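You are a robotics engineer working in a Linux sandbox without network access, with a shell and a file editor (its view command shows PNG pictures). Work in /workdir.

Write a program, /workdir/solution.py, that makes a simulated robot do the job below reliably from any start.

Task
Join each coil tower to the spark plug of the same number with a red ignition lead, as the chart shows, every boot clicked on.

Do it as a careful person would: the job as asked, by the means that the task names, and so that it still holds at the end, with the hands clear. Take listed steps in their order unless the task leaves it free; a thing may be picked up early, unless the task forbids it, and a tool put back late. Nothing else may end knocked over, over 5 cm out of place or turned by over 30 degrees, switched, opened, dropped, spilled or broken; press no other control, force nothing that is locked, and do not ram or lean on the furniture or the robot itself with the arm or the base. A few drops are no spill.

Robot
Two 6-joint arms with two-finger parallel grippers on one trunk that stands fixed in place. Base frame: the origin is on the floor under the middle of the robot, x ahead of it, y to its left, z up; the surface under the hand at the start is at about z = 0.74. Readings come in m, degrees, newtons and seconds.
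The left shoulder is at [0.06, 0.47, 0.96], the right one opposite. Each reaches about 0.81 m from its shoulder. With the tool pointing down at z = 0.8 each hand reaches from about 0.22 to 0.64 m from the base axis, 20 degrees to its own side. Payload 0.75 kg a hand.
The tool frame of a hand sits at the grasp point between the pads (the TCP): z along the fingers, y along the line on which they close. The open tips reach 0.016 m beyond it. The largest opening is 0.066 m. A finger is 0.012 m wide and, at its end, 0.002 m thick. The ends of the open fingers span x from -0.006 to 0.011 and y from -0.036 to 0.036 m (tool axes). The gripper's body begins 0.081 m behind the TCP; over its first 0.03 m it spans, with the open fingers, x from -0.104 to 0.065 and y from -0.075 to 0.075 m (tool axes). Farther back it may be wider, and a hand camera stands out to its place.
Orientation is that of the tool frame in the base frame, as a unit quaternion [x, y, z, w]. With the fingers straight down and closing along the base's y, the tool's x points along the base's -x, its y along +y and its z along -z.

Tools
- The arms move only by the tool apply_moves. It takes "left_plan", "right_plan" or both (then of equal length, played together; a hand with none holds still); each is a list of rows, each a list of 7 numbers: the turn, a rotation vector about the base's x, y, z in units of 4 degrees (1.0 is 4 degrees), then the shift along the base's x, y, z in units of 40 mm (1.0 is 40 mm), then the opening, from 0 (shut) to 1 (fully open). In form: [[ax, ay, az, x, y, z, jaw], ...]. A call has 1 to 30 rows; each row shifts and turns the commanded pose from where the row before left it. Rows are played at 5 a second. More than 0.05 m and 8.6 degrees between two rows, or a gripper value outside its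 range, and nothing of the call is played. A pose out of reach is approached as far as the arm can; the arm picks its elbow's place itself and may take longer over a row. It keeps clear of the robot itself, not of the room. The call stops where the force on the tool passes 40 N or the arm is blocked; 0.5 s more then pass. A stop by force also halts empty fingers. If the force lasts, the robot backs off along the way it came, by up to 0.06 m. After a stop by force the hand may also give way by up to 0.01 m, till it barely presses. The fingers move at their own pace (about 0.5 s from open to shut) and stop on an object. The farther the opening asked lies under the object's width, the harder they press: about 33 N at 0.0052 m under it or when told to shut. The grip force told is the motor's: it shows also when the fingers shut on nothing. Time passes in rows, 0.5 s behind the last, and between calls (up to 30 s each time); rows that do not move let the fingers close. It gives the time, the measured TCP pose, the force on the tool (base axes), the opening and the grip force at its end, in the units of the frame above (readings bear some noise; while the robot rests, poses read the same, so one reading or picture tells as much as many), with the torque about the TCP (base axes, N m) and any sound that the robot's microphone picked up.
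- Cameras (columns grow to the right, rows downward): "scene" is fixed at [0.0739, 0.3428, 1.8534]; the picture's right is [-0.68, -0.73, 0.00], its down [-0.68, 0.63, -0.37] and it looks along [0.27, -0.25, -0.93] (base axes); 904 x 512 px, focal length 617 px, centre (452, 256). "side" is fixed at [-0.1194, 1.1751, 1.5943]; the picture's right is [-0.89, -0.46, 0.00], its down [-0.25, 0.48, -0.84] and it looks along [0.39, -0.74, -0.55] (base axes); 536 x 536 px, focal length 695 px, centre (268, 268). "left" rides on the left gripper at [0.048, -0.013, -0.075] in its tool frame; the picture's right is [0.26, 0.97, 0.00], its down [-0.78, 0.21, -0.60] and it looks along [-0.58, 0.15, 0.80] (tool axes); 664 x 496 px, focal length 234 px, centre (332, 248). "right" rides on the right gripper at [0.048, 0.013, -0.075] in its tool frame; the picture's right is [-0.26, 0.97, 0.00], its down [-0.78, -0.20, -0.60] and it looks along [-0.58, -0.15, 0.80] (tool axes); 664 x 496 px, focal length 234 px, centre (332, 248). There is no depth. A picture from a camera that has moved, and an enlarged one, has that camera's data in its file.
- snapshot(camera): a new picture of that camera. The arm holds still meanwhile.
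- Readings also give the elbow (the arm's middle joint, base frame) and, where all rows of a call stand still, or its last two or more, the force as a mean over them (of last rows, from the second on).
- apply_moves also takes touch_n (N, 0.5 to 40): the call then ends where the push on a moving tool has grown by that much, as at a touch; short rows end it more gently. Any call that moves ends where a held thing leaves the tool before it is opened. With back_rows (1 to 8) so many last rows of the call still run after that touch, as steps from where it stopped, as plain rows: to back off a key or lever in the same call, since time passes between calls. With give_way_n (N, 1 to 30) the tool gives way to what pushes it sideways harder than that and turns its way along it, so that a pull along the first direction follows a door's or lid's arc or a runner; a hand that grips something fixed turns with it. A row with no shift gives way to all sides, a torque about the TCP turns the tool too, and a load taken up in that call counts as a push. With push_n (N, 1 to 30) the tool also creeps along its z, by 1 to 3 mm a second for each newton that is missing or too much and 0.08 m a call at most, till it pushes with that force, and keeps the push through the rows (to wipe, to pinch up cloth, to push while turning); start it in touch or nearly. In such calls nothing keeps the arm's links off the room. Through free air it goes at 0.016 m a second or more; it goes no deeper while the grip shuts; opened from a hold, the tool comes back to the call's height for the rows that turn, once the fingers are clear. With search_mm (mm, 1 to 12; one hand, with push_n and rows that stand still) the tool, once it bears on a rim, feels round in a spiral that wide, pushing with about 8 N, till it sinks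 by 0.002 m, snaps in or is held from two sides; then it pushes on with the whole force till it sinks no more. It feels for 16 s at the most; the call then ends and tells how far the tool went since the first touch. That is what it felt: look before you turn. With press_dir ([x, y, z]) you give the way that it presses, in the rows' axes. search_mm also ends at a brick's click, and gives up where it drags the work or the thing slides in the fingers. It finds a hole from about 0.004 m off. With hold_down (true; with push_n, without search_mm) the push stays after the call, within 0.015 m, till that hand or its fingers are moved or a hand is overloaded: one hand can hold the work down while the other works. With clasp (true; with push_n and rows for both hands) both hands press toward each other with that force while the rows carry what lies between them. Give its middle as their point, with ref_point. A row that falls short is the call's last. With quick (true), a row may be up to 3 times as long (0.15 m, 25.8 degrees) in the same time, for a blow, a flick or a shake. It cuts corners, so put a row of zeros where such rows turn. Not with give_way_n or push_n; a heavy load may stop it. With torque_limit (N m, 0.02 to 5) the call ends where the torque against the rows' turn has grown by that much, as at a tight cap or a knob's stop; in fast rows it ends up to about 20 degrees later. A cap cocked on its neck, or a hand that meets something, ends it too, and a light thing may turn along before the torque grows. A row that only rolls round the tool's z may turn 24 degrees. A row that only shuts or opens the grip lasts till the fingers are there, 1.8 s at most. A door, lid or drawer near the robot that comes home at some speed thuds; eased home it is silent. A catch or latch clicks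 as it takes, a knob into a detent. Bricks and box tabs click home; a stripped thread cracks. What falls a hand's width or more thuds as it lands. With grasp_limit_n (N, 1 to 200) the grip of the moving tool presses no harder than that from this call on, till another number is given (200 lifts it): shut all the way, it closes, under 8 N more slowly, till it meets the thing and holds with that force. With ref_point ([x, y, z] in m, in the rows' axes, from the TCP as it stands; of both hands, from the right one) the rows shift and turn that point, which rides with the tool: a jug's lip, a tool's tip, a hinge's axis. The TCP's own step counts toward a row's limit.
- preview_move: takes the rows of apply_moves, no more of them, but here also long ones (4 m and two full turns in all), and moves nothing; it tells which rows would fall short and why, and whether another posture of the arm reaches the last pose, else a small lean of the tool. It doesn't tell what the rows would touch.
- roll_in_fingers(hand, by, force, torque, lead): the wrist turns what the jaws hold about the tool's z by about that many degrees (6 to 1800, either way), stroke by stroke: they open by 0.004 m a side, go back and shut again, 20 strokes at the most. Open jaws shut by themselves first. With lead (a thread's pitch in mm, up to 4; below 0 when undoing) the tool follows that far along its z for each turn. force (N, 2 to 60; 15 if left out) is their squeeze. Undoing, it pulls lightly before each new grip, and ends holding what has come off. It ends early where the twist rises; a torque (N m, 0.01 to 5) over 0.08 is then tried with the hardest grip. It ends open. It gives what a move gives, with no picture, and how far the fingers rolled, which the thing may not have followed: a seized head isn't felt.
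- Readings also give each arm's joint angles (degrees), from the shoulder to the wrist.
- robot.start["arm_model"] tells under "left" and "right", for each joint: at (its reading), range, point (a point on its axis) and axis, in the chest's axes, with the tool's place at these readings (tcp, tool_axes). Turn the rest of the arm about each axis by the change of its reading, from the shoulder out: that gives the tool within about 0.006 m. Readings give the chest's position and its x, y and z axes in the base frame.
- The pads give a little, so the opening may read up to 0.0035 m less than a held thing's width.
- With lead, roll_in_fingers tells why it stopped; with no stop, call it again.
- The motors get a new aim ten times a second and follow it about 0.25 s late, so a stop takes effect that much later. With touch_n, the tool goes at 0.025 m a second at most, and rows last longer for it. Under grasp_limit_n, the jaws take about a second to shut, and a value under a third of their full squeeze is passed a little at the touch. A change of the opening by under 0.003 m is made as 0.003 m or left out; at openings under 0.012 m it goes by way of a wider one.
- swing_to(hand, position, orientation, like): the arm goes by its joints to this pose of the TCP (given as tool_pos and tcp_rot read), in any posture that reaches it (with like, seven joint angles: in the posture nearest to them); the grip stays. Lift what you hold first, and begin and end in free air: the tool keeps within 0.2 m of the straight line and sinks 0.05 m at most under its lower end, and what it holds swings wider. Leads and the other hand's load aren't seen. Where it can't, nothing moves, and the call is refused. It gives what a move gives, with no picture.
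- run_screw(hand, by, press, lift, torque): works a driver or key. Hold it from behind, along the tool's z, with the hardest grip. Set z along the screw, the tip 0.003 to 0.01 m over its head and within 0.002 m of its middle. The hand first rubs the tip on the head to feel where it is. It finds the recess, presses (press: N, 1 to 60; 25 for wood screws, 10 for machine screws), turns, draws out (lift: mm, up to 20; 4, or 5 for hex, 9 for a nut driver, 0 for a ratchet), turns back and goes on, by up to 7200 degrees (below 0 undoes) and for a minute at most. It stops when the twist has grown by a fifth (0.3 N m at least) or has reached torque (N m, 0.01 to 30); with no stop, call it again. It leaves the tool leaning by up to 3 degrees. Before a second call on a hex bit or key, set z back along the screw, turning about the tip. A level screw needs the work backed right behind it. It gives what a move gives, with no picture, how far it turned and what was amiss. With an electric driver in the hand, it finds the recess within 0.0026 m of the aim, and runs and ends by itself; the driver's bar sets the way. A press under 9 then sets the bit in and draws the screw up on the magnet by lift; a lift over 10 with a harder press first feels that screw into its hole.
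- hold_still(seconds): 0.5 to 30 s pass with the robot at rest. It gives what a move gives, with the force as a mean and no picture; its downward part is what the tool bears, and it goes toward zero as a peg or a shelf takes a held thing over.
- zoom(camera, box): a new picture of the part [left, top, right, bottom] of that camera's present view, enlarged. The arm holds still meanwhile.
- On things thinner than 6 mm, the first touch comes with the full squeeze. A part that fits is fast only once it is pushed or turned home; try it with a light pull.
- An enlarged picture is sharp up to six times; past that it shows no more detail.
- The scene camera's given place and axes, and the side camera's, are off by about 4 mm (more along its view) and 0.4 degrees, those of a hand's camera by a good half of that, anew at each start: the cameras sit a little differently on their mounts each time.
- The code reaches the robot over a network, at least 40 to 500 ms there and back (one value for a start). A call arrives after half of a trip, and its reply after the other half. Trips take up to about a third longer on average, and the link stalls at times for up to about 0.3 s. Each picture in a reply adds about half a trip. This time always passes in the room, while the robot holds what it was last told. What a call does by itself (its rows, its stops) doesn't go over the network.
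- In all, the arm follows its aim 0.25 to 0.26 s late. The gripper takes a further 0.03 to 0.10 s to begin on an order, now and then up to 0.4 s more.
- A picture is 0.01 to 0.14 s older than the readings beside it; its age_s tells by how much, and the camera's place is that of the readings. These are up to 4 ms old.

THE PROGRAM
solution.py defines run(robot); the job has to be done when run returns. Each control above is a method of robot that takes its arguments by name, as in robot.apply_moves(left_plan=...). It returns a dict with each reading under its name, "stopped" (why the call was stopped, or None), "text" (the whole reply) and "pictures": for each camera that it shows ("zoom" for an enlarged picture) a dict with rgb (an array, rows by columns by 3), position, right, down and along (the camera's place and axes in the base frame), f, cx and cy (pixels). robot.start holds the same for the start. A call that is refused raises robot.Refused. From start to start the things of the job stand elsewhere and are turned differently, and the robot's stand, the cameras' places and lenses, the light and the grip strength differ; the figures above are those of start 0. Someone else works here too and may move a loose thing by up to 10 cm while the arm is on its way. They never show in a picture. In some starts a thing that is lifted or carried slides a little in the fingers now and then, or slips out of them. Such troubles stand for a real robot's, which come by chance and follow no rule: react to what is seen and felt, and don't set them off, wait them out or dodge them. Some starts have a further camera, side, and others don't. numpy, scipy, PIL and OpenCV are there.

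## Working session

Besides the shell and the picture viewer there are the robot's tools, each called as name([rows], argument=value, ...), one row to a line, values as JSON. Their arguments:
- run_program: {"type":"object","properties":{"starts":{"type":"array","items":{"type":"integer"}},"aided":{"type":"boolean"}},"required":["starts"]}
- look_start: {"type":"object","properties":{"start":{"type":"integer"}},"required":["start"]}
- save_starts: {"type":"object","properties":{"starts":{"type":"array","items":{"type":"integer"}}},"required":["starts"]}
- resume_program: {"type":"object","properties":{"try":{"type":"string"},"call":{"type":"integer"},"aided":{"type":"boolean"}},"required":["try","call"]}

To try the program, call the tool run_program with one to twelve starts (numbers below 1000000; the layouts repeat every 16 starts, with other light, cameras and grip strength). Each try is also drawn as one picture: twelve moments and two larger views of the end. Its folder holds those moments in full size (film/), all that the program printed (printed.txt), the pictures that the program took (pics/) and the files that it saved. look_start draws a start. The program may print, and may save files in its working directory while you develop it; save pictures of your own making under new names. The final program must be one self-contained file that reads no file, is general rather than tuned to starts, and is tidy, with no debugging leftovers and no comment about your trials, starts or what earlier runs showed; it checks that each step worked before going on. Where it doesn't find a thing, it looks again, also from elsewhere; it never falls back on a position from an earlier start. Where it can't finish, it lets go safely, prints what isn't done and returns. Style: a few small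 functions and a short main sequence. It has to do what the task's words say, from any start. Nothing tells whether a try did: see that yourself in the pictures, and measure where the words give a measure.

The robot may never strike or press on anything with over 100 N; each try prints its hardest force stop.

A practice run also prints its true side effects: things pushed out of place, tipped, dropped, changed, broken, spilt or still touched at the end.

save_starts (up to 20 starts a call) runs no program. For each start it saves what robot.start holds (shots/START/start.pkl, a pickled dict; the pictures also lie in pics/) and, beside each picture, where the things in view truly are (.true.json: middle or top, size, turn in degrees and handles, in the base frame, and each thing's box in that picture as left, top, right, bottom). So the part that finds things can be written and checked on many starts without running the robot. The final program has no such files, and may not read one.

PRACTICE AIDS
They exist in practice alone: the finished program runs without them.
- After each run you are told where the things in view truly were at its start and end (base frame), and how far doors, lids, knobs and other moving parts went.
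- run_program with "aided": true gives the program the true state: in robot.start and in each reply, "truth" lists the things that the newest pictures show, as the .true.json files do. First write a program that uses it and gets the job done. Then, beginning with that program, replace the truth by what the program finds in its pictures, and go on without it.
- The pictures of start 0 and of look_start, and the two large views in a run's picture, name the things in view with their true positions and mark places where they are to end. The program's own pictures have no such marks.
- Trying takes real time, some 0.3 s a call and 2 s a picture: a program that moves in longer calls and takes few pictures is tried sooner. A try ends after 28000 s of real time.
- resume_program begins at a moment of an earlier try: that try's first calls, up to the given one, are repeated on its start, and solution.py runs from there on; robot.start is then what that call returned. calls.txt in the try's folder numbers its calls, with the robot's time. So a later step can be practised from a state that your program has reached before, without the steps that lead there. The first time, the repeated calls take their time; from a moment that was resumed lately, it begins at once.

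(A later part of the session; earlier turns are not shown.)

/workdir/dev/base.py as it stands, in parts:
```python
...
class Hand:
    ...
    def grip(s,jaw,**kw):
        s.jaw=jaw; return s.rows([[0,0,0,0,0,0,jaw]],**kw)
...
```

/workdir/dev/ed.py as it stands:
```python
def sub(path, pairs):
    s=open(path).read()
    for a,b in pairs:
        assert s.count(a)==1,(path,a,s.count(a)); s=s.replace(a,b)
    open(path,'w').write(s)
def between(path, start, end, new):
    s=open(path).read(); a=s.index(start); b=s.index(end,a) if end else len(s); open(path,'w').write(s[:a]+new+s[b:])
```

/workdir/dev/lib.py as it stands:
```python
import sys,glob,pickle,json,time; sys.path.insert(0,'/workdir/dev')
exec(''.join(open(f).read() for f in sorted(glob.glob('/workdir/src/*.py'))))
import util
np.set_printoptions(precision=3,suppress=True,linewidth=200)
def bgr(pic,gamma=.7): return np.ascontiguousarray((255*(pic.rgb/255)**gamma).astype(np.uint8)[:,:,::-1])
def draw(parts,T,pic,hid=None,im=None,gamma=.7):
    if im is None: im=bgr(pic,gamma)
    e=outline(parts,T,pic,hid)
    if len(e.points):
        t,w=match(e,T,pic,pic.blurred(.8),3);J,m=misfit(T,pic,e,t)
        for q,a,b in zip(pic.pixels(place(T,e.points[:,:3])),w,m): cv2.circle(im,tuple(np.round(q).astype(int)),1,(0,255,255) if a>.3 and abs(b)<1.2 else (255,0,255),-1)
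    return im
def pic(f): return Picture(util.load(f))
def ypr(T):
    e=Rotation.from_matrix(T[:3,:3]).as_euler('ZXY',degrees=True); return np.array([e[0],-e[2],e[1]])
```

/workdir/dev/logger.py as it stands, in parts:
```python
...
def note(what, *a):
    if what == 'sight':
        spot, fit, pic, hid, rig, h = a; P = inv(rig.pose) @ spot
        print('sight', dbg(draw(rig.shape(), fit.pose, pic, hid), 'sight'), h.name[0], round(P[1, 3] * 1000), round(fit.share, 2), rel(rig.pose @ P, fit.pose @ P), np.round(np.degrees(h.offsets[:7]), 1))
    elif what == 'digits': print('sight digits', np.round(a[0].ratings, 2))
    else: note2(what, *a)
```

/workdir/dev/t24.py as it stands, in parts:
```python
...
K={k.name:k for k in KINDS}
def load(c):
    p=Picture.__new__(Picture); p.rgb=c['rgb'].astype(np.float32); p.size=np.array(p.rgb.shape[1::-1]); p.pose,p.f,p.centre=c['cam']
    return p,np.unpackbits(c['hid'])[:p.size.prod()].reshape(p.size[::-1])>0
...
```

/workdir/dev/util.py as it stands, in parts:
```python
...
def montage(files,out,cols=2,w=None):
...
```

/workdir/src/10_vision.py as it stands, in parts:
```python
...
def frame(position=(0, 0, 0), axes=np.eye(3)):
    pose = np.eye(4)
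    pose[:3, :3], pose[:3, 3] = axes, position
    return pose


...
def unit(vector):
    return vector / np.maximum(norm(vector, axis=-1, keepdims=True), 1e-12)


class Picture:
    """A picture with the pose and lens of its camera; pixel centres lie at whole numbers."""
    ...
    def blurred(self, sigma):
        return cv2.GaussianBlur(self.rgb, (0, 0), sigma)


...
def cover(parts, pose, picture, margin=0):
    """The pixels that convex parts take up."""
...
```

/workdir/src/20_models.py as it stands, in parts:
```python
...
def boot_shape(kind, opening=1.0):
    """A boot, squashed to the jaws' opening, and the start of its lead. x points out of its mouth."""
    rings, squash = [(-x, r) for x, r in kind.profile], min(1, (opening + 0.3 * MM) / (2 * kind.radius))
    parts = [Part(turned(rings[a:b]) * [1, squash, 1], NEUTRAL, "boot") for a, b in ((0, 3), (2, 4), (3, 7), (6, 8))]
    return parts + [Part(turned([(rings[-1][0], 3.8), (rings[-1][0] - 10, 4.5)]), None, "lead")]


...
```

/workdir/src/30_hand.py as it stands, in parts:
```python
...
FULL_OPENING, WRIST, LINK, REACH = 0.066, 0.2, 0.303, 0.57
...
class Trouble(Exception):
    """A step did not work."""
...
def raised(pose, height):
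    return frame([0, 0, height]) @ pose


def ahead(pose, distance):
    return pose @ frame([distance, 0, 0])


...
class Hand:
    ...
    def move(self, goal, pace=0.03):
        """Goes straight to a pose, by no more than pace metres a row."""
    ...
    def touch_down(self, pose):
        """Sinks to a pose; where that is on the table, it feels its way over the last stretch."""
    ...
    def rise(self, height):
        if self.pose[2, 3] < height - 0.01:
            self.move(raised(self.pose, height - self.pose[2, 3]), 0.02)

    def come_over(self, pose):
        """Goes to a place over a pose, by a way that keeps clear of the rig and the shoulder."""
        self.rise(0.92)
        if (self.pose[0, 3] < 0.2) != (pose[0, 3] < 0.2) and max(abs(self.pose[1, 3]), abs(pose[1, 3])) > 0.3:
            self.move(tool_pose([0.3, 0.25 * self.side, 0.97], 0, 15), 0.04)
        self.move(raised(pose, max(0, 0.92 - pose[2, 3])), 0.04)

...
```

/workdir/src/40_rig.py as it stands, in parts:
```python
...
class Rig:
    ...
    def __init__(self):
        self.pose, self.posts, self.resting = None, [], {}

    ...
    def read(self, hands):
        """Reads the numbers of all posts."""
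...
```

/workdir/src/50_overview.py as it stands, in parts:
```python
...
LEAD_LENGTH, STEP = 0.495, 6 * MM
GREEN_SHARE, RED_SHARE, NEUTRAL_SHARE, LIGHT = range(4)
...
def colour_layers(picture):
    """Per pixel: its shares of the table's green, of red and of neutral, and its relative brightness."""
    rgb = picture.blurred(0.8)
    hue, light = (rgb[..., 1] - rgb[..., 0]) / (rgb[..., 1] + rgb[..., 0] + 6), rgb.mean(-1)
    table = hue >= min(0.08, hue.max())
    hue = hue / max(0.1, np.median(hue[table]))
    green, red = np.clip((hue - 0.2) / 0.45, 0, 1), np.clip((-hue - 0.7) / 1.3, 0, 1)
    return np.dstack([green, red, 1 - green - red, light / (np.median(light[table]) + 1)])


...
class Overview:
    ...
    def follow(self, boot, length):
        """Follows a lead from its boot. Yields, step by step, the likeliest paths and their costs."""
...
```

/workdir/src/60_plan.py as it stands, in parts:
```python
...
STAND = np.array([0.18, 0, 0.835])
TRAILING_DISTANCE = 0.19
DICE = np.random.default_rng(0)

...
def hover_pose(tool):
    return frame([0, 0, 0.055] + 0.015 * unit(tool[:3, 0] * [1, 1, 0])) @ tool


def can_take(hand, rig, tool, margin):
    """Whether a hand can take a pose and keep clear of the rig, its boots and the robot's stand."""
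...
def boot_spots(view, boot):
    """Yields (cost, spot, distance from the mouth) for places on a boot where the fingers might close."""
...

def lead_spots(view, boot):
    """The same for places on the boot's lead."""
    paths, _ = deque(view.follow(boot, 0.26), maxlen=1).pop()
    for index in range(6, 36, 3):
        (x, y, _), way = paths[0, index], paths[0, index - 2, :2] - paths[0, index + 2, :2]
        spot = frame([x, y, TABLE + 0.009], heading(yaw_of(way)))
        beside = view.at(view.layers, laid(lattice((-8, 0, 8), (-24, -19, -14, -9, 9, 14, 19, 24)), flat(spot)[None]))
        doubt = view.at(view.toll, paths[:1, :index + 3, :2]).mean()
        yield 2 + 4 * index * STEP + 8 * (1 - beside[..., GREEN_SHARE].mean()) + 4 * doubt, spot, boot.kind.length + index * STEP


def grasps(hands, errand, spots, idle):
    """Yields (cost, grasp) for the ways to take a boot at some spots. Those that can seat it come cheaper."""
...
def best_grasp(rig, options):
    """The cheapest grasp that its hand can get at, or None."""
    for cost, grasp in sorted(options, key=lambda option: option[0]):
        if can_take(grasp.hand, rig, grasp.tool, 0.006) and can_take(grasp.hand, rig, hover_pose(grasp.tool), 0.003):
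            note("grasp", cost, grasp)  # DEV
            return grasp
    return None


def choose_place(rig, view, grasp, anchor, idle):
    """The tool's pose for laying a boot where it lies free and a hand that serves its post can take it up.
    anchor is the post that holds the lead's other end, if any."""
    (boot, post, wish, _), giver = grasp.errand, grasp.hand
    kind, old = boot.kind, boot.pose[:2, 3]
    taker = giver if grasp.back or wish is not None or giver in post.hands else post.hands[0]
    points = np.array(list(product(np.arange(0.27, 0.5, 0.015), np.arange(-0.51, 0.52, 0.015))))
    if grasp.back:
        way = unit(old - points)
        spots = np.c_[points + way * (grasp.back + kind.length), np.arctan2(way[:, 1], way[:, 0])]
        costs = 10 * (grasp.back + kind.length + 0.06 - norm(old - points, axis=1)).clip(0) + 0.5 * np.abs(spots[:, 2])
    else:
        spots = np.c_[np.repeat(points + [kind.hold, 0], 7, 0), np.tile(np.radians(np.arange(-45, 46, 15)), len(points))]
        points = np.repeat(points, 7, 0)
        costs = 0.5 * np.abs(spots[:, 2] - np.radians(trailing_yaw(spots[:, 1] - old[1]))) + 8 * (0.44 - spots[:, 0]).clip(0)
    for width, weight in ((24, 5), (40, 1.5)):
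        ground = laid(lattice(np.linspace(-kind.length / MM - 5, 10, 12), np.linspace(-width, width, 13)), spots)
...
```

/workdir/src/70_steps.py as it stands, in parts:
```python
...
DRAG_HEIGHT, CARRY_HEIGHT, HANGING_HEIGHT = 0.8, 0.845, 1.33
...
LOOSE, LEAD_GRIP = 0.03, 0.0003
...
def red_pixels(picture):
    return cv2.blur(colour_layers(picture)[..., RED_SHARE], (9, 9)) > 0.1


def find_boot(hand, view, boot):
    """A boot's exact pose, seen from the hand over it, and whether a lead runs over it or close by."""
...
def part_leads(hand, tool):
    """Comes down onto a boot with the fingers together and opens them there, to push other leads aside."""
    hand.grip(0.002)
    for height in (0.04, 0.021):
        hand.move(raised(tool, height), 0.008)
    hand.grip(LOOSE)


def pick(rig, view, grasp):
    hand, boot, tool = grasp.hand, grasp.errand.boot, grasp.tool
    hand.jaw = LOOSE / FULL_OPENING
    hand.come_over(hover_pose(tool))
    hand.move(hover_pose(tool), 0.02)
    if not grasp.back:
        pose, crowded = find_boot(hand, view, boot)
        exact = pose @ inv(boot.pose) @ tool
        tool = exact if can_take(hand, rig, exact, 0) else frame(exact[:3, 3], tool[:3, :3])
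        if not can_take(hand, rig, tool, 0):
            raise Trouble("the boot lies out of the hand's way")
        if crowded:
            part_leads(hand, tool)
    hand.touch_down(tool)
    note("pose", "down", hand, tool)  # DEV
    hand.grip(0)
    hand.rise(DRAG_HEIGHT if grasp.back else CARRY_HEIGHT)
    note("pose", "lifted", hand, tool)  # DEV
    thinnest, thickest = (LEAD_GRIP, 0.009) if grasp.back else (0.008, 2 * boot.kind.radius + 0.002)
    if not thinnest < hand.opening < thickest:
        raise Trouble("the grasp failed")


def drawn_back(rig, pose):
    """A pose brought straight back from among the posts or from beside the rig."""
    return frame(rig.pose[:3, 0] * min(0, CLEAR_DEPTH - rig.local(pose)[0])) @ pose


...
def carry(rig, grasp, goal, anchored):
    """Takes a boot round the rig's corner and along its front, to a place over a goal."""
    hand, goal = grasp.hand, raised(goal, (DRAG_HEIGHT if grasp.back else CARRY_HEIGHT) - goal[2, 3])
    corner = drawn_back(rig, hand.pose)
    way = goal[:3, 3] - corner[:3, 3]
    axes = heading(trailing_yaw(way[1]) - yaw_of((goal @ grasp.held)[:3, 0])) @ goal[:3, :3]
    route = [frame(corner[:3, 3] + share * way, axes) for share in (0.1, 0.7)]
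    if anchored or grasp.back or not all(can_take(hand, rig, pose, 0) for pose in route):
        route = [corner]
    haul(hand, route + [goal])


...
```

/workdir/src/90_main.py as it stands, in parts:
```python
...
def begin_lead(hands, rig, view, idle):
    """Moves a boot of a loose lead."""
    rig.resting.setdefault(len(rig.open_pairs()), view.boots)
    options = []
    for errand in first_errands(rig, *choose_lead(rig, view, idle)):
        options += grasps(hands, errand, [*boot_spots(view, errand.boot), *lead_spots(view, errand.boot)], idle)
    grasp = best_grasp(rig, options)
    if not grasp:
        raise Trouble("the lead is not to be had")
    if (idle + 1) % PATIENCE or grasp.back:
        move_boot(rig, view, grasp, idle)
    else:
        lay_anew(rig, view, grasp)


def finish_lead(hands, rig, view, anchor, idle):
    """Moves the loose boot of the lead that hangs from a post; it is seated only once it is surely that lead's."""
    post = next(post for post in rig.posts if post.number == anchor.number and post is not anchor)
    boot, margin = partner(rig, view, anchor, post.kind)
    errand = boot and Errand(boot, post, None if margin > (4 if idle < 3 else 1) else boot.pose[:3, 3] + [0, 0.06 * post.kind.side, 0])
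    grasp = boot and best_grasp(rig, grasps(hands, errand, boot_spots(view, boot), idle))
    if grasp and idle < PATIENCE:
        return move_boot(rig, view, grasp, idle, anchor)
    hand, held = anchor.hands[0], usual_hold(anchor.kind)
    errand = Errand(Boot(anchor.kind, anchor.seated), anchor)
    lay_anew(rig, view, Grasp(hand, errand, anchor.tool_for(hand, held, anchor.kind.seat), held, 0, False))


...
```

View /workdir/pics/m.png

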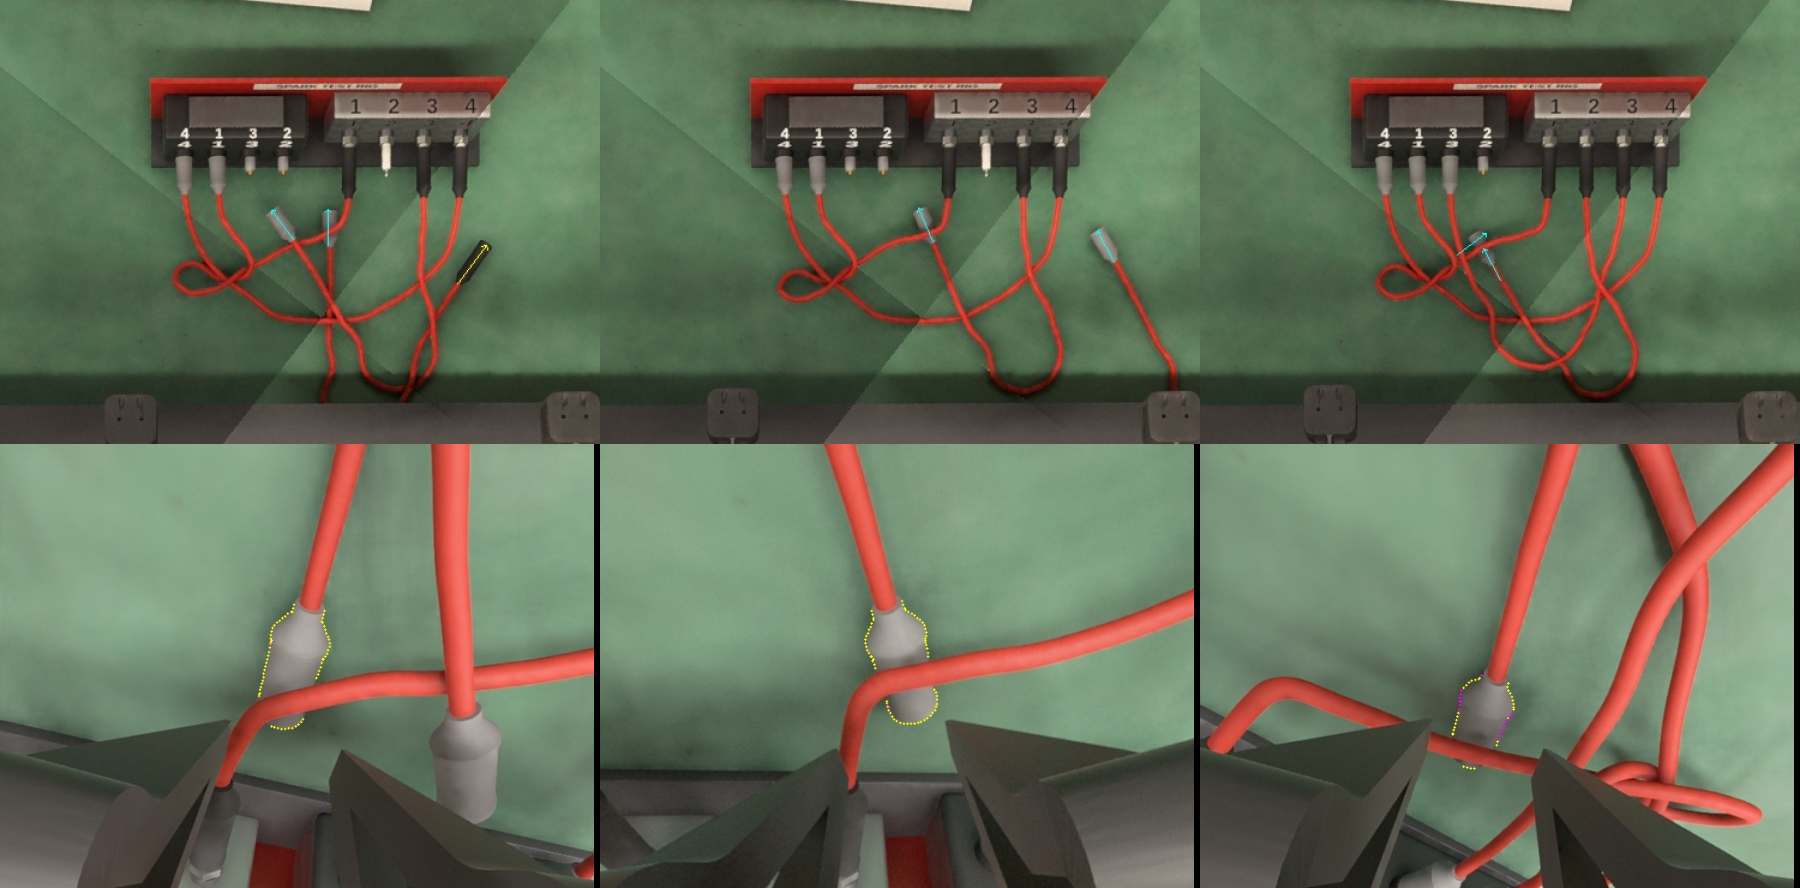

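```bash
cd /workdir; for f in runs/02[78]_*/trace.txt runs/03*/trace.txt; do grep -A4 " back " $f | grep "^grasp.*back\|^lifted" | sed 's/  */ /g' | paste - - | sed "s|^|$(echo $f | cut -c6-18) |" | cut -c1-175; done | tail -40; cat dev/t21.py dev/dump.py dev/state.py dev/res.py dev/index.py
```

```text
027_start62/t grasp right tower cost 0.19 seats True back 0 [ 0.483 -0.34 ] [-22.5 30. 0. ] stretch 0.359	lifted 499 z 0.8311 w 0.0188 [-1.6 1. -3.5]
027_start62/t grasp right plug cost 0.0 seats True back 0 [ 0.393 -0.204] [-60. 22. -0.] stretch 0.455	lifted 543 z 0.8293 w 0.0112 [-0.7 -0.3 -3.4]
027_start62/t grasp left plug cost 0.05 seats True back 0 [0.665 0.374] [-7.5 22. 0. ] stretch 0.504	lifted 585 z 0.8281 w 0.0112 [-0.9 1.1 -4.2]
027_start62/t grasp left tower cost 0.0 seats True back 0 [0.399 0.219] [60. 22. 0.] stretch 0.443	lifted 634 z 0.8339 w 0.019 [-0.7 0.1 -3.1]
027_start63/t grasp left plug cost 1.3 seats False back 0 [0.432 0.102] [-52.5 22. 0. ] stretch 0.415	lifted 46 z 0.829 w 0.0113 [-0.2 -0.4 -3. ]
027_start63/t grasp right plug cost 0.12 seats True back 0 [ 0.447 -0.065] [-45. 22. 10.] stretch 0.541	lifted 68 z 0.8287 w 0.0109 [-1.3 0. -3.6]
027_start63/t grasp left tower cost 2.94 seats False back 0.036 [0.515 0.121] [41. 22. 0.] stretch 0.566	lifted 120 z 0.8251 w 0.0055 [-0.6 0.2 -4. ]
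027_start63/t grasp left tower cost 1.39 seats False back 0 [0.371 0.145] [67.5 22. 0. ] stretch 0.496	lifted 152 z 0.8297 w 0.0191 [ 0.2 1.3 -2.7]
027_start63/t grasp left tower cost 1.1 seats False back 0 [0.428 0.142] [60. 22. 0.] stretch 0.521	lifted 184 z 0.826 w 0.0191 [-0.3 -1.4 -4.3]
027_start63/t grasp right tower cost 1.44 seats False back 0 [0.437 0.047] [45. 30. 0.] stretch 0.521	lifted 216 z 0.8215 w 0.0187 [-0.6 0.3 -3.5]
027_start63/t grasp left tower cost 0.82 seats False back 0 [0.436 0.097] [ 52.5 10. -10. ] stretch 0.504	lifted 248 z 0.8232 w 0.0187 [ 0.8 0.6 -3.1]
027_start63/t grasp left tower cost 1.34 seats False back 0 [0.479 0.066] [ 37.5 22. -22. ] stretch 0.504	lifted 280 z 0.8239 w 0.0195 [-0.1 -0.9 -2.7]
027_start63/t grasp left tower cost -0.29 seats False back 0 [0.464 0.133] [ 60. 10. -10.] stretch 0.503	lifted 312 z 0.8272 w 0.0187 [-0.2 -0.5 -4. ]
027_start63/t grasp right tower cost 0.94 seats False back 0.072 [ 0.509 -0.128] [-2. 22. 22.] stretch 0.378	lifted 343 z 0.8335 w 0.0 [-0.9 -0.7 -3.5]
027_start63/t grasp right tower cost 0.42 seats False back 0.09 [ 0.511 -0.126] [-0. 10. 0.] stretch 0.448	lifted 369 z 0.8303 w 0.0062 [-0.6 0.4 -4.2]
027_start63/t grasp right tower cost -1.04 seats False back 0 [0.385 0.008] [52.5 -0. 10. ] stretch 0.56	lifted 392 z 0.8267 w 0.0191 [ 1.4 0.1 -4. ]
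027_start63/t grasp right tower cost -0.21 seats False back 0 [0.452 0.045] [ 37.5 30. -22. ] stretch 0.558	lifted 414 z 0.8239 w 0.0199 [-0.1 0.3 -3.3]
027_start63/t grasp left tower cost -0.67 seats False back 0 [0.452 0.116] [ 52.5 -0. -10. ] stretch 0.494	lifted 436 z 0.8282 w 0.0187 [-0.7 -0.1 -3.6]
028_start68/t grasp r tower 4 c 4.2 back 0.20 [ 0.62 -0.23] [-18. 22. 0.] LAY [ 0.53 -0.28] 27.8	lifted 53 z 0.8298 w 0.0059 [ 0. 0.2 -3.1]
028_start68/t grasp l plug 4 c 0.1 back 0.05 [0.4 0.11] [-66. -0. 22.] LAY [0.35 0.06] 48.2	lifted 370 z 0.837 w 0.0055 [-0.8 1.2 -4.5]
028_start71/t grasp l tower 2 c 3.5 back 0.14 HIDDEN [0.42 0.14] [63. 22. 0.] LAY [0.41 0.15] -52.5	lifted 519 z 0.8245 w 0.0051 [ 0. 0.4 -5. ]
028_start71/t grasp r tower 2 c 6.1 back 0.11 [ 0.44 -0.18] [-39. 10. -10.] LAY [ 0.4 -0.23] 43.5	lifted 551 z 0.8189 w 0.0035 [ 2.1 0.6 -8.4]
028_start71/t grasp l tower 2 c 4.1 back 0.14 [ 0.47 -0.17] [-56. 30. 0.] LAY [0.36 0.08] -66.6	lifted 583 z 0.8183 w 0.0102 [ 1. 2.4 -5.4]
028_start71/t grasp r tower 2 c 4.0 back 0.07 [ 0.47 -0.17] [-18. 10. 10.] LAY [ 0.42 -0.26] 59.5	lifted 643 z 0.8235 w 0.0048 [ 11.9 11.5 -18.1]
028_start71/t grasp r tower 2 c 2.4 back 0.09 [ 0.47 -0.17] [148. 10. 0.] LAY [ 0.42 -0.26] 61.7	lifted 674 z 0.8218 w 0.0054 [ 3.4 0.5 -8.1]
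028_start71/t grasp r tower 2 c 1.1 back 0.14 [ 0.47 -0.24] [-52. 22. 0.] LAY [ 0.45 -0.26] 50.3	lifted 706 z 0.8275 w 0.0061 [ 0.8 0.6 -5.1]
028_start74/t grasp l tower 2 c 3.0 back 0.04 HIDDEN [0.49 0.15] [43. 22. 0.] LAY [0.41 0.15] -1.7	lifted 315 z 0.8129 w 0.0008 [ 5.8 0.7 -12.7]
028_start74/t grasp r tower 2 c 3.3 back 0.09 HIDDEN [ 0.49 -0.18] [-38. 22. 0.] LAY [ 0.43 -0.23] 40.9	lifted 347 z 0.8247 w 0.0006 [ 0.1 0.6 -3.4]
028_start79/t grasp l plug 1 c 3.7 back 0.14 HIDDEN [ 0.45 -0.22] [-77. 22. 0.] LAY [ 0.4 -0.1] -66.2	lifted 394 z 0.8241 w 0.0048 [ 1. -1.3 -4.4]
028_start79/t grasp l plug 1 c 3.6 back 0.04 HIDDEN [0.45 0.17] [44. 22. 0.] LAY [0.4 0.17] 0.9	lifted 426 z 0.8214 w 0.0055 [ 3.9 -2.7 -8.6]
028_start79/t grasp l plug 1 c 3.6 back 0.16 HIDDEN [ 0.49 -0.23] [-70. 10. 10.] LAY [ 0.4 -0.08] -58.8	lifted 458 z 0.8241 w 0.0048 [ 2.2 -2.3 -3.9]
028_start79/t grasp r plug 1 c 3.2 back 0.18 HIDDEN [ 0.49 -0.23] [-76. 22. 10.] LAY [ 0.49 -0.23] 38.2	lifted 490 z 0.8275 w 0.0046 [ 1.7 1.1 -5.1]
028_start79/t grasp r plug 1 c 3.1 back 0.04 HIDDEN [ 0.49 -0.23] [-43. 22. -0.] LAY [ 0.41 -0.11] -56.9	lifted 522 z 0.8126 w 0.0007 [ 15.3 2.2 -22. ]
028_start79/t grasp l plug 1 c 2.3 back 0.16 HIDDEN [ 0.49 -0.22] [-74. 22. -10.] LAY [ 0.42 -0.08] -64.7	lifted 552 z 0.8225 w 0.0055 [ 0.9 -1.7 -4.2]
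028_start79/t grasp r plug 1 c 1.4 back 0.09 HIDDEN [ 0.49 -0.22] [-44. 30. 0.] LAY [ 0.42 -0.11] -55.1	lifted 584 z 0.8225 w 0.0034 [ 7.8 1.9 -10.2]
028_start79/t grasp r plug 1 c 1.7 back 0.18 HIDDEN [ 0.49 -0.22] [-79. 30. 10.] LAY [ 0.49 -0.22] 44.8	lifted 616 z 0.827 w 0.0038 [ 1.5 0.1 -3.4]
028_start79/t grasp r plug 1 c 0.9 back 0.04 HIDDEN [ 0.48 -0.22] [-35. 0. -10.] LAY [ 0.4 -0.11] -53.3	lifted 648 z 0.8027 w 0.0 [ 22.3 7.3 -31. ]
028_start79/t grasp r plug 1 c 0.3 back 0.04 HIDDEN [ 0.49 -0.21] [-38. 30. 0.] LAY [ 0.41 -0.1 ] -50.7	lifted 674 z 0.8306 w 0.0 [ 0.2 1.4 -2.6]
028_start79/t grasp r plug 1 c -0.1 back 0.04 HIDDEN [ 0.49 -0.21] [143. -0. 22.] LAY [ 0.43 -0.11] -56.9	lifted 701 z 0.831 w 0.0 [ 0.1 0.5 -3.6]
028_start79/t grasp r plug 1 c -0.3 back 0.04 HIDDEN [ 0.49 -0.22] [-48. 10. 10.] LAY [ 0.4 -0.11] -52.1	lifted 728 z 0.8172 w 0.0031 [ 22.8 7.2 -25.3]
exec(open('/workdir/dev/lib.py').read()); exec(open('/workdir/dev/state.py').read())
from replay import Fake; import os
S={}
def note(w,*a):
    S[w]=a
    if w=='goal':
        g,post,goal=a; B=goal@g.held; e=g.errand
        print(g.hand.name[0],post,'c',round(S.get('grasp',[0])[0],1),f'back {g.back:.2f}' if g.back else '',np.round(e.boot.pose[:2,3],2),ypr(g.tool@DOWN).round(),'SEAT' if g.seats else f'LAY {np.round(B[:2,3],2)} {ypr(B)[0]:.0f}','' if e.wish is None else f'wish {np.round(e.wish[:2],2)}',end=' '); raise Trouble('')
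_t=lay_anew
def lay_anew(*a): print('TAKE_OFF',end=' '); _t(*a)
for arg in sys.argv[1:]:
    run,*calls=arg.split(':'); robot=Fake(run)
    for call in map(int,calls) if calls else pickle.load(open(f'/workdir/dev/states/{run}.pkl','rb')):
        hands,rig,view=load_state(run,call,robot); survey=lambda *a:view; t=time.time(); print(run[-2:],call,end=' ')
        try: advance(robot,hands,rig,int(os.environ.get("IDLE",0)))
        except Trouble as e: print(e,f'{time.time()-t:.0f}s')
"""dump.py RUN...: replays runs, saves the state at each survey to /workdir/dev/states/RUN.pkl"""
from replay import *
os.makedirs('/workdir/dev/states',exist_ok=True)
for run in sys.argv[1:]:
    r=Fake(run); ns={}; exec(open(r.run+'/solution.py').read(),ns); ns['note']=lambda *a:None; out={}
    S=ns['survey']
    def survey(robot,hands,rig):
        st=dict(call=len(r.log),rig=rig.pose,posts=[(p.number,p.booted,p.clicked) for p in rig.posts],
            resting={k:[(b.kind.name,b.pose) for b in v] for k,v in getattr(rig,'resting',{}).items()},
            hands=[{k:getattr(h,k) for k in('offsets','doubt','mount','trim','jaw','reply') if hasattr(h,k)} for h in hands])
        for h in st['hands']: h['reply']={k:v for k,v in h['reply'].items() if k!='pictures'}
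        v=S(robot,hands,rig); st['view']={k:getattr(v,k) for k in('eye','layers','toll','table')}
        for k in('layers','toll','table'): st['view'][k]=st['view'][k].astype(np.float16)
        st['boots']=[(b.kind.name,b.pose) for b in v.boots]; out[len(r.log)]=st
        return v
    ns['survey']=survey
    with contextlib.suppress(Done), contextlib.redirect_stdout(io.StringIO()): ns['real_run'](r)
    pickle.dump(out,open(f'/workdir/dev/states/{run}.pkl','wb')); print(run,list(out),flush=True)
def load_state(run, call, robot):
    st = pickle.load(open(f'/workdir/dev/states/{run}.pkl', 'rb'))[call]; K = {k.name: k for k in KINDS}
    hands = [Hand(robot, n) for n in ('left', 'right')]; rig = Rig(); rig.pose = st['rig']
    rig.posts = [Post(k, y, rig.pose, hands) for k in KINDS for y in k.posts]
    for p, s in zip(rig.posts, st['posts']): p.number, p.booted, p.clicked = s
    for h, s in zip(hands, st['hands']): h.__dict__.update(s)
    rig.resting = {k: [Boot(K[n], p) for n, p in v] for k, v in st['resting'].items()}
    view = Overview.__new__(Overview); view.__dict__.update({k: np.float32(v) for k, v in st['view'].items()}); view.boots = [Boot(K[n], p) for n, p in st['boots']]
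    return hands, rig, view
exec(open('/workdir/dev/full.py').read()); exec(open('/workdir/dev/state.py').read())
_experiment = experiment
def experiment(robot):
    global Hand, Rig
    import sys; sys.path.insert(0, '/workdir/dev'); from replay import Fake
    now = robot.start; key = np.r_[now['left_tool_pos'], now['right_tool_pos'], now['time_s'] / 1e4]
    idx = pickle.load(open('/workdir/dev/states/index.pkl', 'rb'))
    run, call = min(idx, key=lambda k: norm(np.r_[idx[k][1], idx[k][2] / 1e4] - key)); print('resumed', run, call)
    robot.start = Fake(run).start
    hands, rig, _ = load_state(run, call, robot)
    for h in hands: h.reply = now
    Hand, Rig = (lambda r, n: hands[n == 'right']), (lambda: rig)
    _experiment(robot)
import pickle,glob,os
idx={}
for f in sorted(glob.glob('/workdir/dev/states/0*.pkl')):
    run=os.path.basename(f)[:-4]; log,_=pickle.load(open(f'/workdir/runs/{run}/log.pkl','rb'))
    for k,st in pickle.load(open(f,'rb')).items():
        c=max(i for i in range(st['call']) if log[i][0]=='apply_moves'); r=log[c][2]
        idx[run,k]=(c+1,list(r['left_tool_pos'])+list(r['right_tool_pos']),r['time_s'])
pickle.dump(idx,open('/workdir/dev/states/index.pkl','wb'))
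import sys
for a in sys.argv[1:]: run,k=a.split(':'); print(a,'-> call',idx[run,int(k)][0])
```

```bash
cd /workdir && python3 - <<'E'
exec(open('dev/ed.py').read())
between('src/70_steps.py','def pick(rig','def drawn_back','''def grip_boot(rig, view, grasp):
    hand, boot = grasp.hand, grasp.errand.boot
    pose, crowded = find_boot(hand, view, boot)
    exact = pose @ inv(boot.pose) @ grasp.tool
    tool = exact if can_take(hand, rig, exact, 0) else frame(exact[:3, 3], grasp.tool[:3, :3])
    if not can_take(hand, rig, tool, 0):
        raise Trouble("the boot lies out of the hand's way")
    if crowded:
        part_leads(hand, tool)
    hand.touch_down(tool)
    note("pose", "down", hand, tool)  # DEV
    hand.grip(0)


def grip_lead(rig, grasp):
    """Grips a lead and draws its boot out from under whatever lies over it."""
    hand = grasp.hand
    hand.touch_down(grasp.tool)
    note("pose", "down", hand, grasp.tool)  # DEV
    hand.grip(0)
    out = raised(ahead(hand.pose @ grasp.held, -grasp.errand.boot.kind.length) @ inv(grasp.held), 0.025)
    if can_take(hand, rig, out, 0):
        hand.move(out, 0.008)


def carry_height(grasp):
    return DRAG_HEIGHT if grasp.back > STUB else CARRY_HEIGHT


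def pick(rig, view, grasp):
    """Lifts a boot, by itself or by its lead. A place where that fails is remembered."""
    hand = grasp.hand
    rig.misses.append(grasp.tool[:3, 3])
    hand.jaw = LOOSE / FULL_OPENING
    hand.come_over(hover_pose(grasp.tool))
    hand.move(hover_pose(grasp.tool), 0.02)
    if grasp.back:
        grip_lead(rig, grasp)
    else:
        grip_boot(rig, view, grasp)
    hand.rise(carry_height(grasp))
    note("pose", "lifted", hand, grasp.tool)  # DEV
    thinnest, thickest = (LEAD_GRIP, 0.009) if grasp.back else (0.008, 2 * grasp.errand.boot.kind.radius + 0.002)
    if not thinnest < hand.opening < thickest:
        raise Trouble("the grasp failed")
    rig.misses.pop()


''')
sub('src/70_steps.py',[
('raised(goal, (DRAG_HEIGHT if grasp.back else CARRY_HEIGHT) - goal[2, 3])','raised(goal, carry_height(grasp) - goal[2, 3])'),
('''    return cv2.blur(colour_layers(picture)[..., RED_SHARE], (9, 9)) > 0.1
''','''    rgb = picture.blurred(0.8)
    return cv2.blur(np.float32(rgb[..., 1] < 0.7 * rgb[..., 0] - 8), (9, 9)) > 0.05
'''),
])
sub('src/40_rig.py',[('self.pose, self.posts, self.resting = None, [], {}','self.pose, self.posts, self.resting, self.misses = None, [], {}, []')])
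sub('src/60_plan.py',[
('TRAILING_DISTANCE = 0.19\n','TRAILING_DISTANCE, STUB, MISS_COST = 0.19, 0.035, 2\n'),
('''def lead_spots(view, boot):
    """The same for places on the boot's lead."""
    paths, _ = deque(view.follow(boot, 0.26), maxlen=1).pop()
    for index in range(6, 36, 3):
        (x, y, _), way = paths[0, index], paths[0, index - 2, :2] - paths[0, index + 2, :2]
''','''def lead_spots(view, boot, reach):
    """The same for places on the boot's lead, up to so far back. The stub next to the boot is stiff enough to carry it."""
    paths, _ = deque(view.follow(boot, reach + 0.05), maxlen=1).pop()
    for index in range(3, int(reach / STEP) + 1, 2):
        (x, y, _), way, back = paths[0, index], paths[0, index - 2, :2] - paths[0, index + 2, :2], index * STEP
'''),
('yield 2 + 4 * index * STEP + 8 * (1 - beside[..., GREEN_SHARE].mean()) + 4 * doubt, spot, boot.kind.length + index * STEP',
 'yield 1 + (back > STUB) + 4 * back + 8 * (1 - beside[..., GREEN_SHARE].mean()) + 4 * doubt, spot, boot.kind.length + back'),
('''    """The cheapest grasp that its hand can get at, or None."""
    for cost, grasp in sorted(options, key=lambda option: option[0]):
''','''    """The cheapest grasp that its hand can get at, or None. Each earlier miss at its place makes a grasp dearer."""
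    def price(option):
        return option[0] + MISS_COST * sum(norm(option[1].tool[:3, 3] - miss) < 0.02 for miss in rig.misses)

    for cost, grasp in sorted(options, key=price):
'''),
('''    if grasp.back:
        way = unit(old - points)''','''    if grasp.back > STUB:
        way = unit(old - points)'''),
])
sub('src/90_main.py',[
('*lead_spots(view, errand.boot)]','*lead_spots(view, errand.boot, 0.2)]'),
('grasps(hands, errand, boot_spots(view, boot), idle))','grasps(hands, errand, [*boot_spots(view, boot), *lead_spots(view, boot, STUB)], idle))'),
])
E
cat dev/replay.py; ls runs/033_start111/pics runs/033_start119/pics 2>&1 | head; ls dev/states dev/held
```

```text
"""replay(run, hook): runs the run's own program on its recorded replies; hook(ns, robot, what, *a) gets the notes."""
import sys,glob,pickle,os,io,contextlib; sys.path.insert(0,'/workdir/dev'); import util, numpy as np
class Done(Exception): pass
class Fake:
    class Refused(Exception): pass
    def __init__(s, run, last=10**9):
        s.run=glob.glob(f'/workdir/runs/{run}*')[0]; s.full,st=pickle.load(open(s.run+'/log.pkl','rb')); s.log=[]; s.last=min(last,len(s.full))
        s.start=dict(st,pictures=s.pics(0)); s.files=sorted((f for f in glob.glob(s.run+'/pics/*.png') if '/000_' not in f),key=lambda f:int(os.path.basename(f).split('_')[0]))
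    def pics(s,i): return {os.path.basename(f)[:-4].split('_',1)[1].split('_')[0]:util.load(f) for f in glob.glob(f'{s.run}/pics/{i:03d}_*.png')}
    def __getattr__(s,name):
        def call(**kw):
            if len(s.log)>=s.last: raise Done
            e=s.full[len(s.log)]; s.log.append(e)
            if e[0]!=name: print('diverged',len(s.log),name,e[0],file=sys.stderr); raise Done
            p={}
            if name in('zoom','snapshot'): p={'zoom' if name=='zoom' else kw['camera']:util.load(s.files.pop(0))}
            return dict(e[2],pictures=p)
        return call
def replay(run,hook,last=10**9):
    r=Fake(run,last); ns={}; exec(open(r.run+'/solution.py').read(),ns)
    ns['note']=lambda *a: hook(ns,r,*a)
    with contextlib.suppress(Done), contextlib.redirect_stdout(io.StringIO()): ns['real_run'](r)
    return ns,r
ls: cannot access 'runs/033_start111/pics': No such file or directory
ls: cannot access 'runs/033_start119/pics': No such file or directory
dev/held:
031_start80.pkl
031_start83.pkl
031_start85.pkl
031_start86.pkl
031_start88.pkl
031_start89.pkl
032_start100.pkl
032_start103.pkl
032_start106.pkl
032_start107.pkl
032_start92.pkl
032_start93.pkl
032_start94.pkl
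032_start95.pkl
032_start97.pkl
032_start98.pkl

dev/states:
028_start75.pkl
index.pkl
```

```bash
cd /workdir && cat > dev/t25.py <<'E'
exec(open('/workdir/dev/t24.py').read().split("if __name__")[0])
R=[]
for f in sorted(glob.glob('/workdir/dev/held/*.pkl')):
    for c in pickle.load(open(f,'rb')):
        p,h=load(c); old=cv2.blur(colour_layers(p)[...,RED_SHARE],(9,9))>.1; n=red_pixels(p)
        body=cover(boot_shape(K[c['kind']],c['opening'])[:2],c['pose'],p)&~h
        R.append([(old&n&~h).sum()/(1+(old&~h).sum()),(old&n&~h).sum()/(1+(n&~h).sum()),(old&body).sum()/(1+body.sum()),(n&body).sum()/(1+body.sum())])
R=np.array(R); print(len(R)); print(np.percentile(R,[0,2,10,50,90,98,100],axis=0).round(2))
import sys; sys.path.insert(0,'/workdir/dev'); import util
ims=[]
for r,n in((123,48),(119,138),(111,26)):
    im=cv2.imread(glob.glob(f'/workdir/runs/033_start{r}/d{n:03d}_*')[0]); p=Picture.__new__(Picture); p.rgb=(255*(im[...,::-1]/255)**(1/.7)).astype(np.float32)
    im[cv2.morphologyEx(red_pixels(p).astype(np.uint8),cv2.MORPH_GRADIENT,np.ones((3,3)))>0]=(255,0,0); ims.append(im)
util.montage(ims,'/workdir/pics/m.png',3,450)
E
python3 dev/t25.py; ls runs/028_start75/pics 2>&1 | head -3; ls shots | head -3; ls shots/0 shots/0/pics
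```

```text
ls: cannot access 'runs/028_start75/pics': No such file or directory
0
1
10
shots/0:
pics
start.pkl

shots/0/pics:
000_left.json
000_left.png
000_left.true.json
000_right.json
000_right.png
000_right.true.json
000_scene.json
000_scene.png
000_scene.true.json
000_side.json
000_side.png
000_side.true.jsonTraceback (most recent call last):
  File "/workdir/dev/t25.py", line 6, in <module>
    body=cover(boot_shape(K[c['kind']],c['opening'])[:2],c['pose'],p)&~h
                                       ~^^^^^^^^^^^
KeyError: 'opening'
```

View /workdir/pics/m.png

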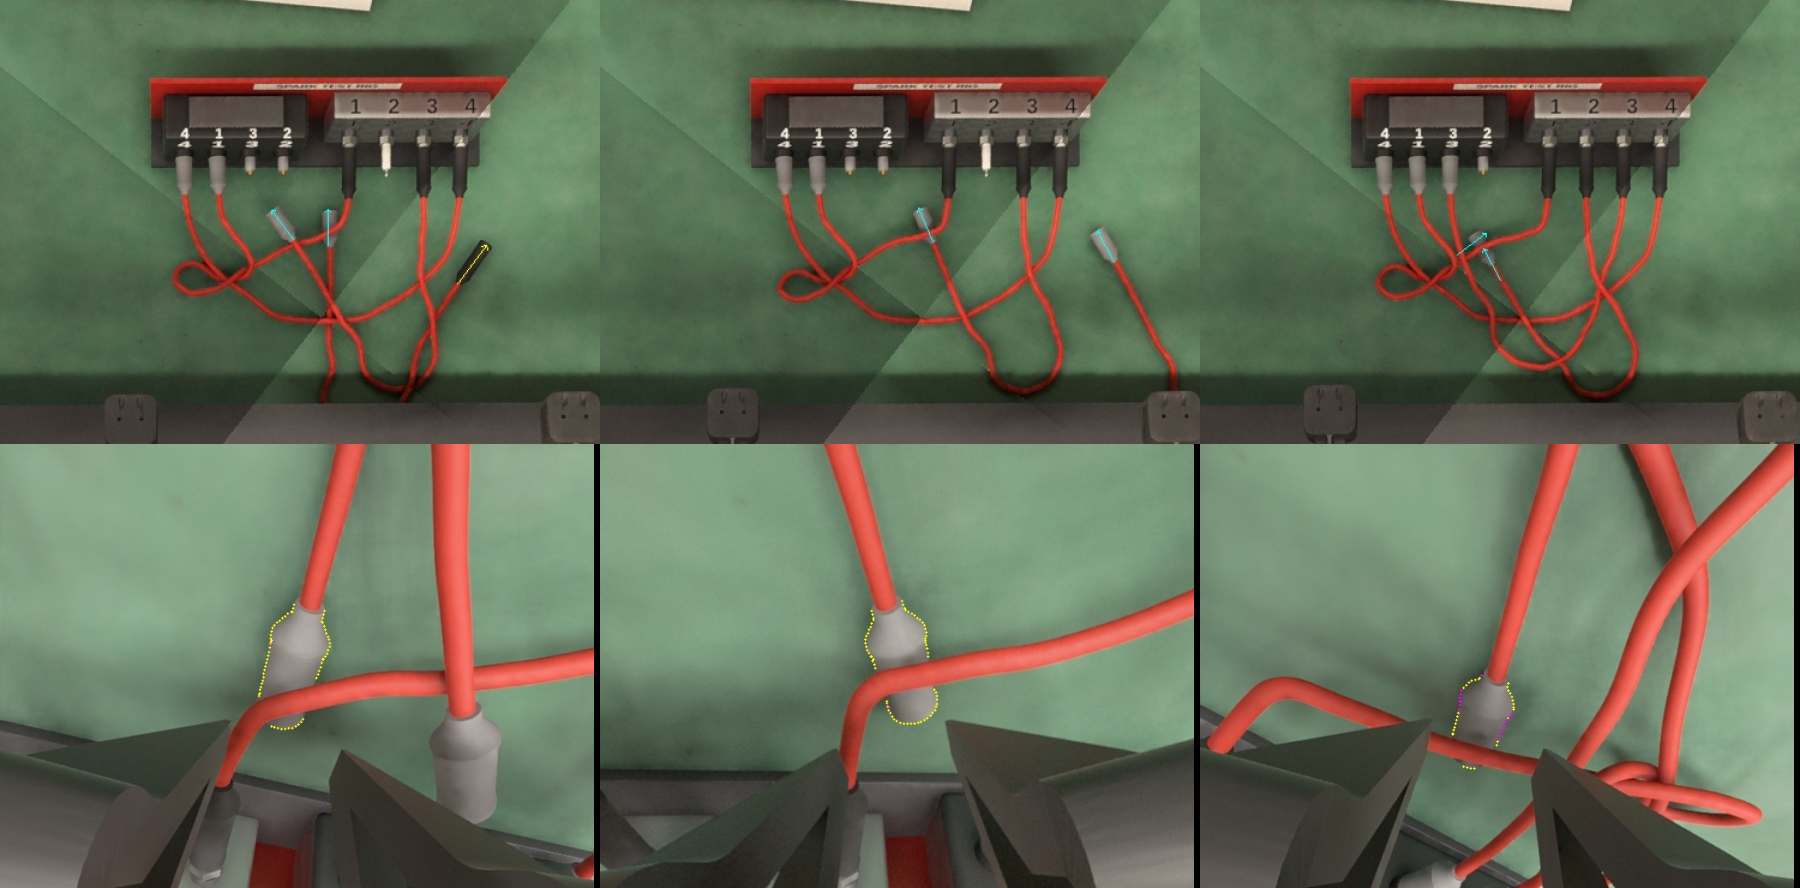

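```bash
cd /workdir && sed -i "s/^        p,h=load(c); old/        if c['tag']!='held': continue\n        p,h=load(c); old/" dev/t25.py && python3 dev/t25.py
```

```text
142
[[0.95 0.97 0.   0.  ]
 [0.96 0.98 0.   0.  ]
 [0.98 0.98 0.   0.  ]
 [1.   0.99 0.   0.  ]
 [1.   0.99 0.02 0.01]
 [1.   0.99 0.07 0.04]
 [1.   1.   0.11 0.09]]
```

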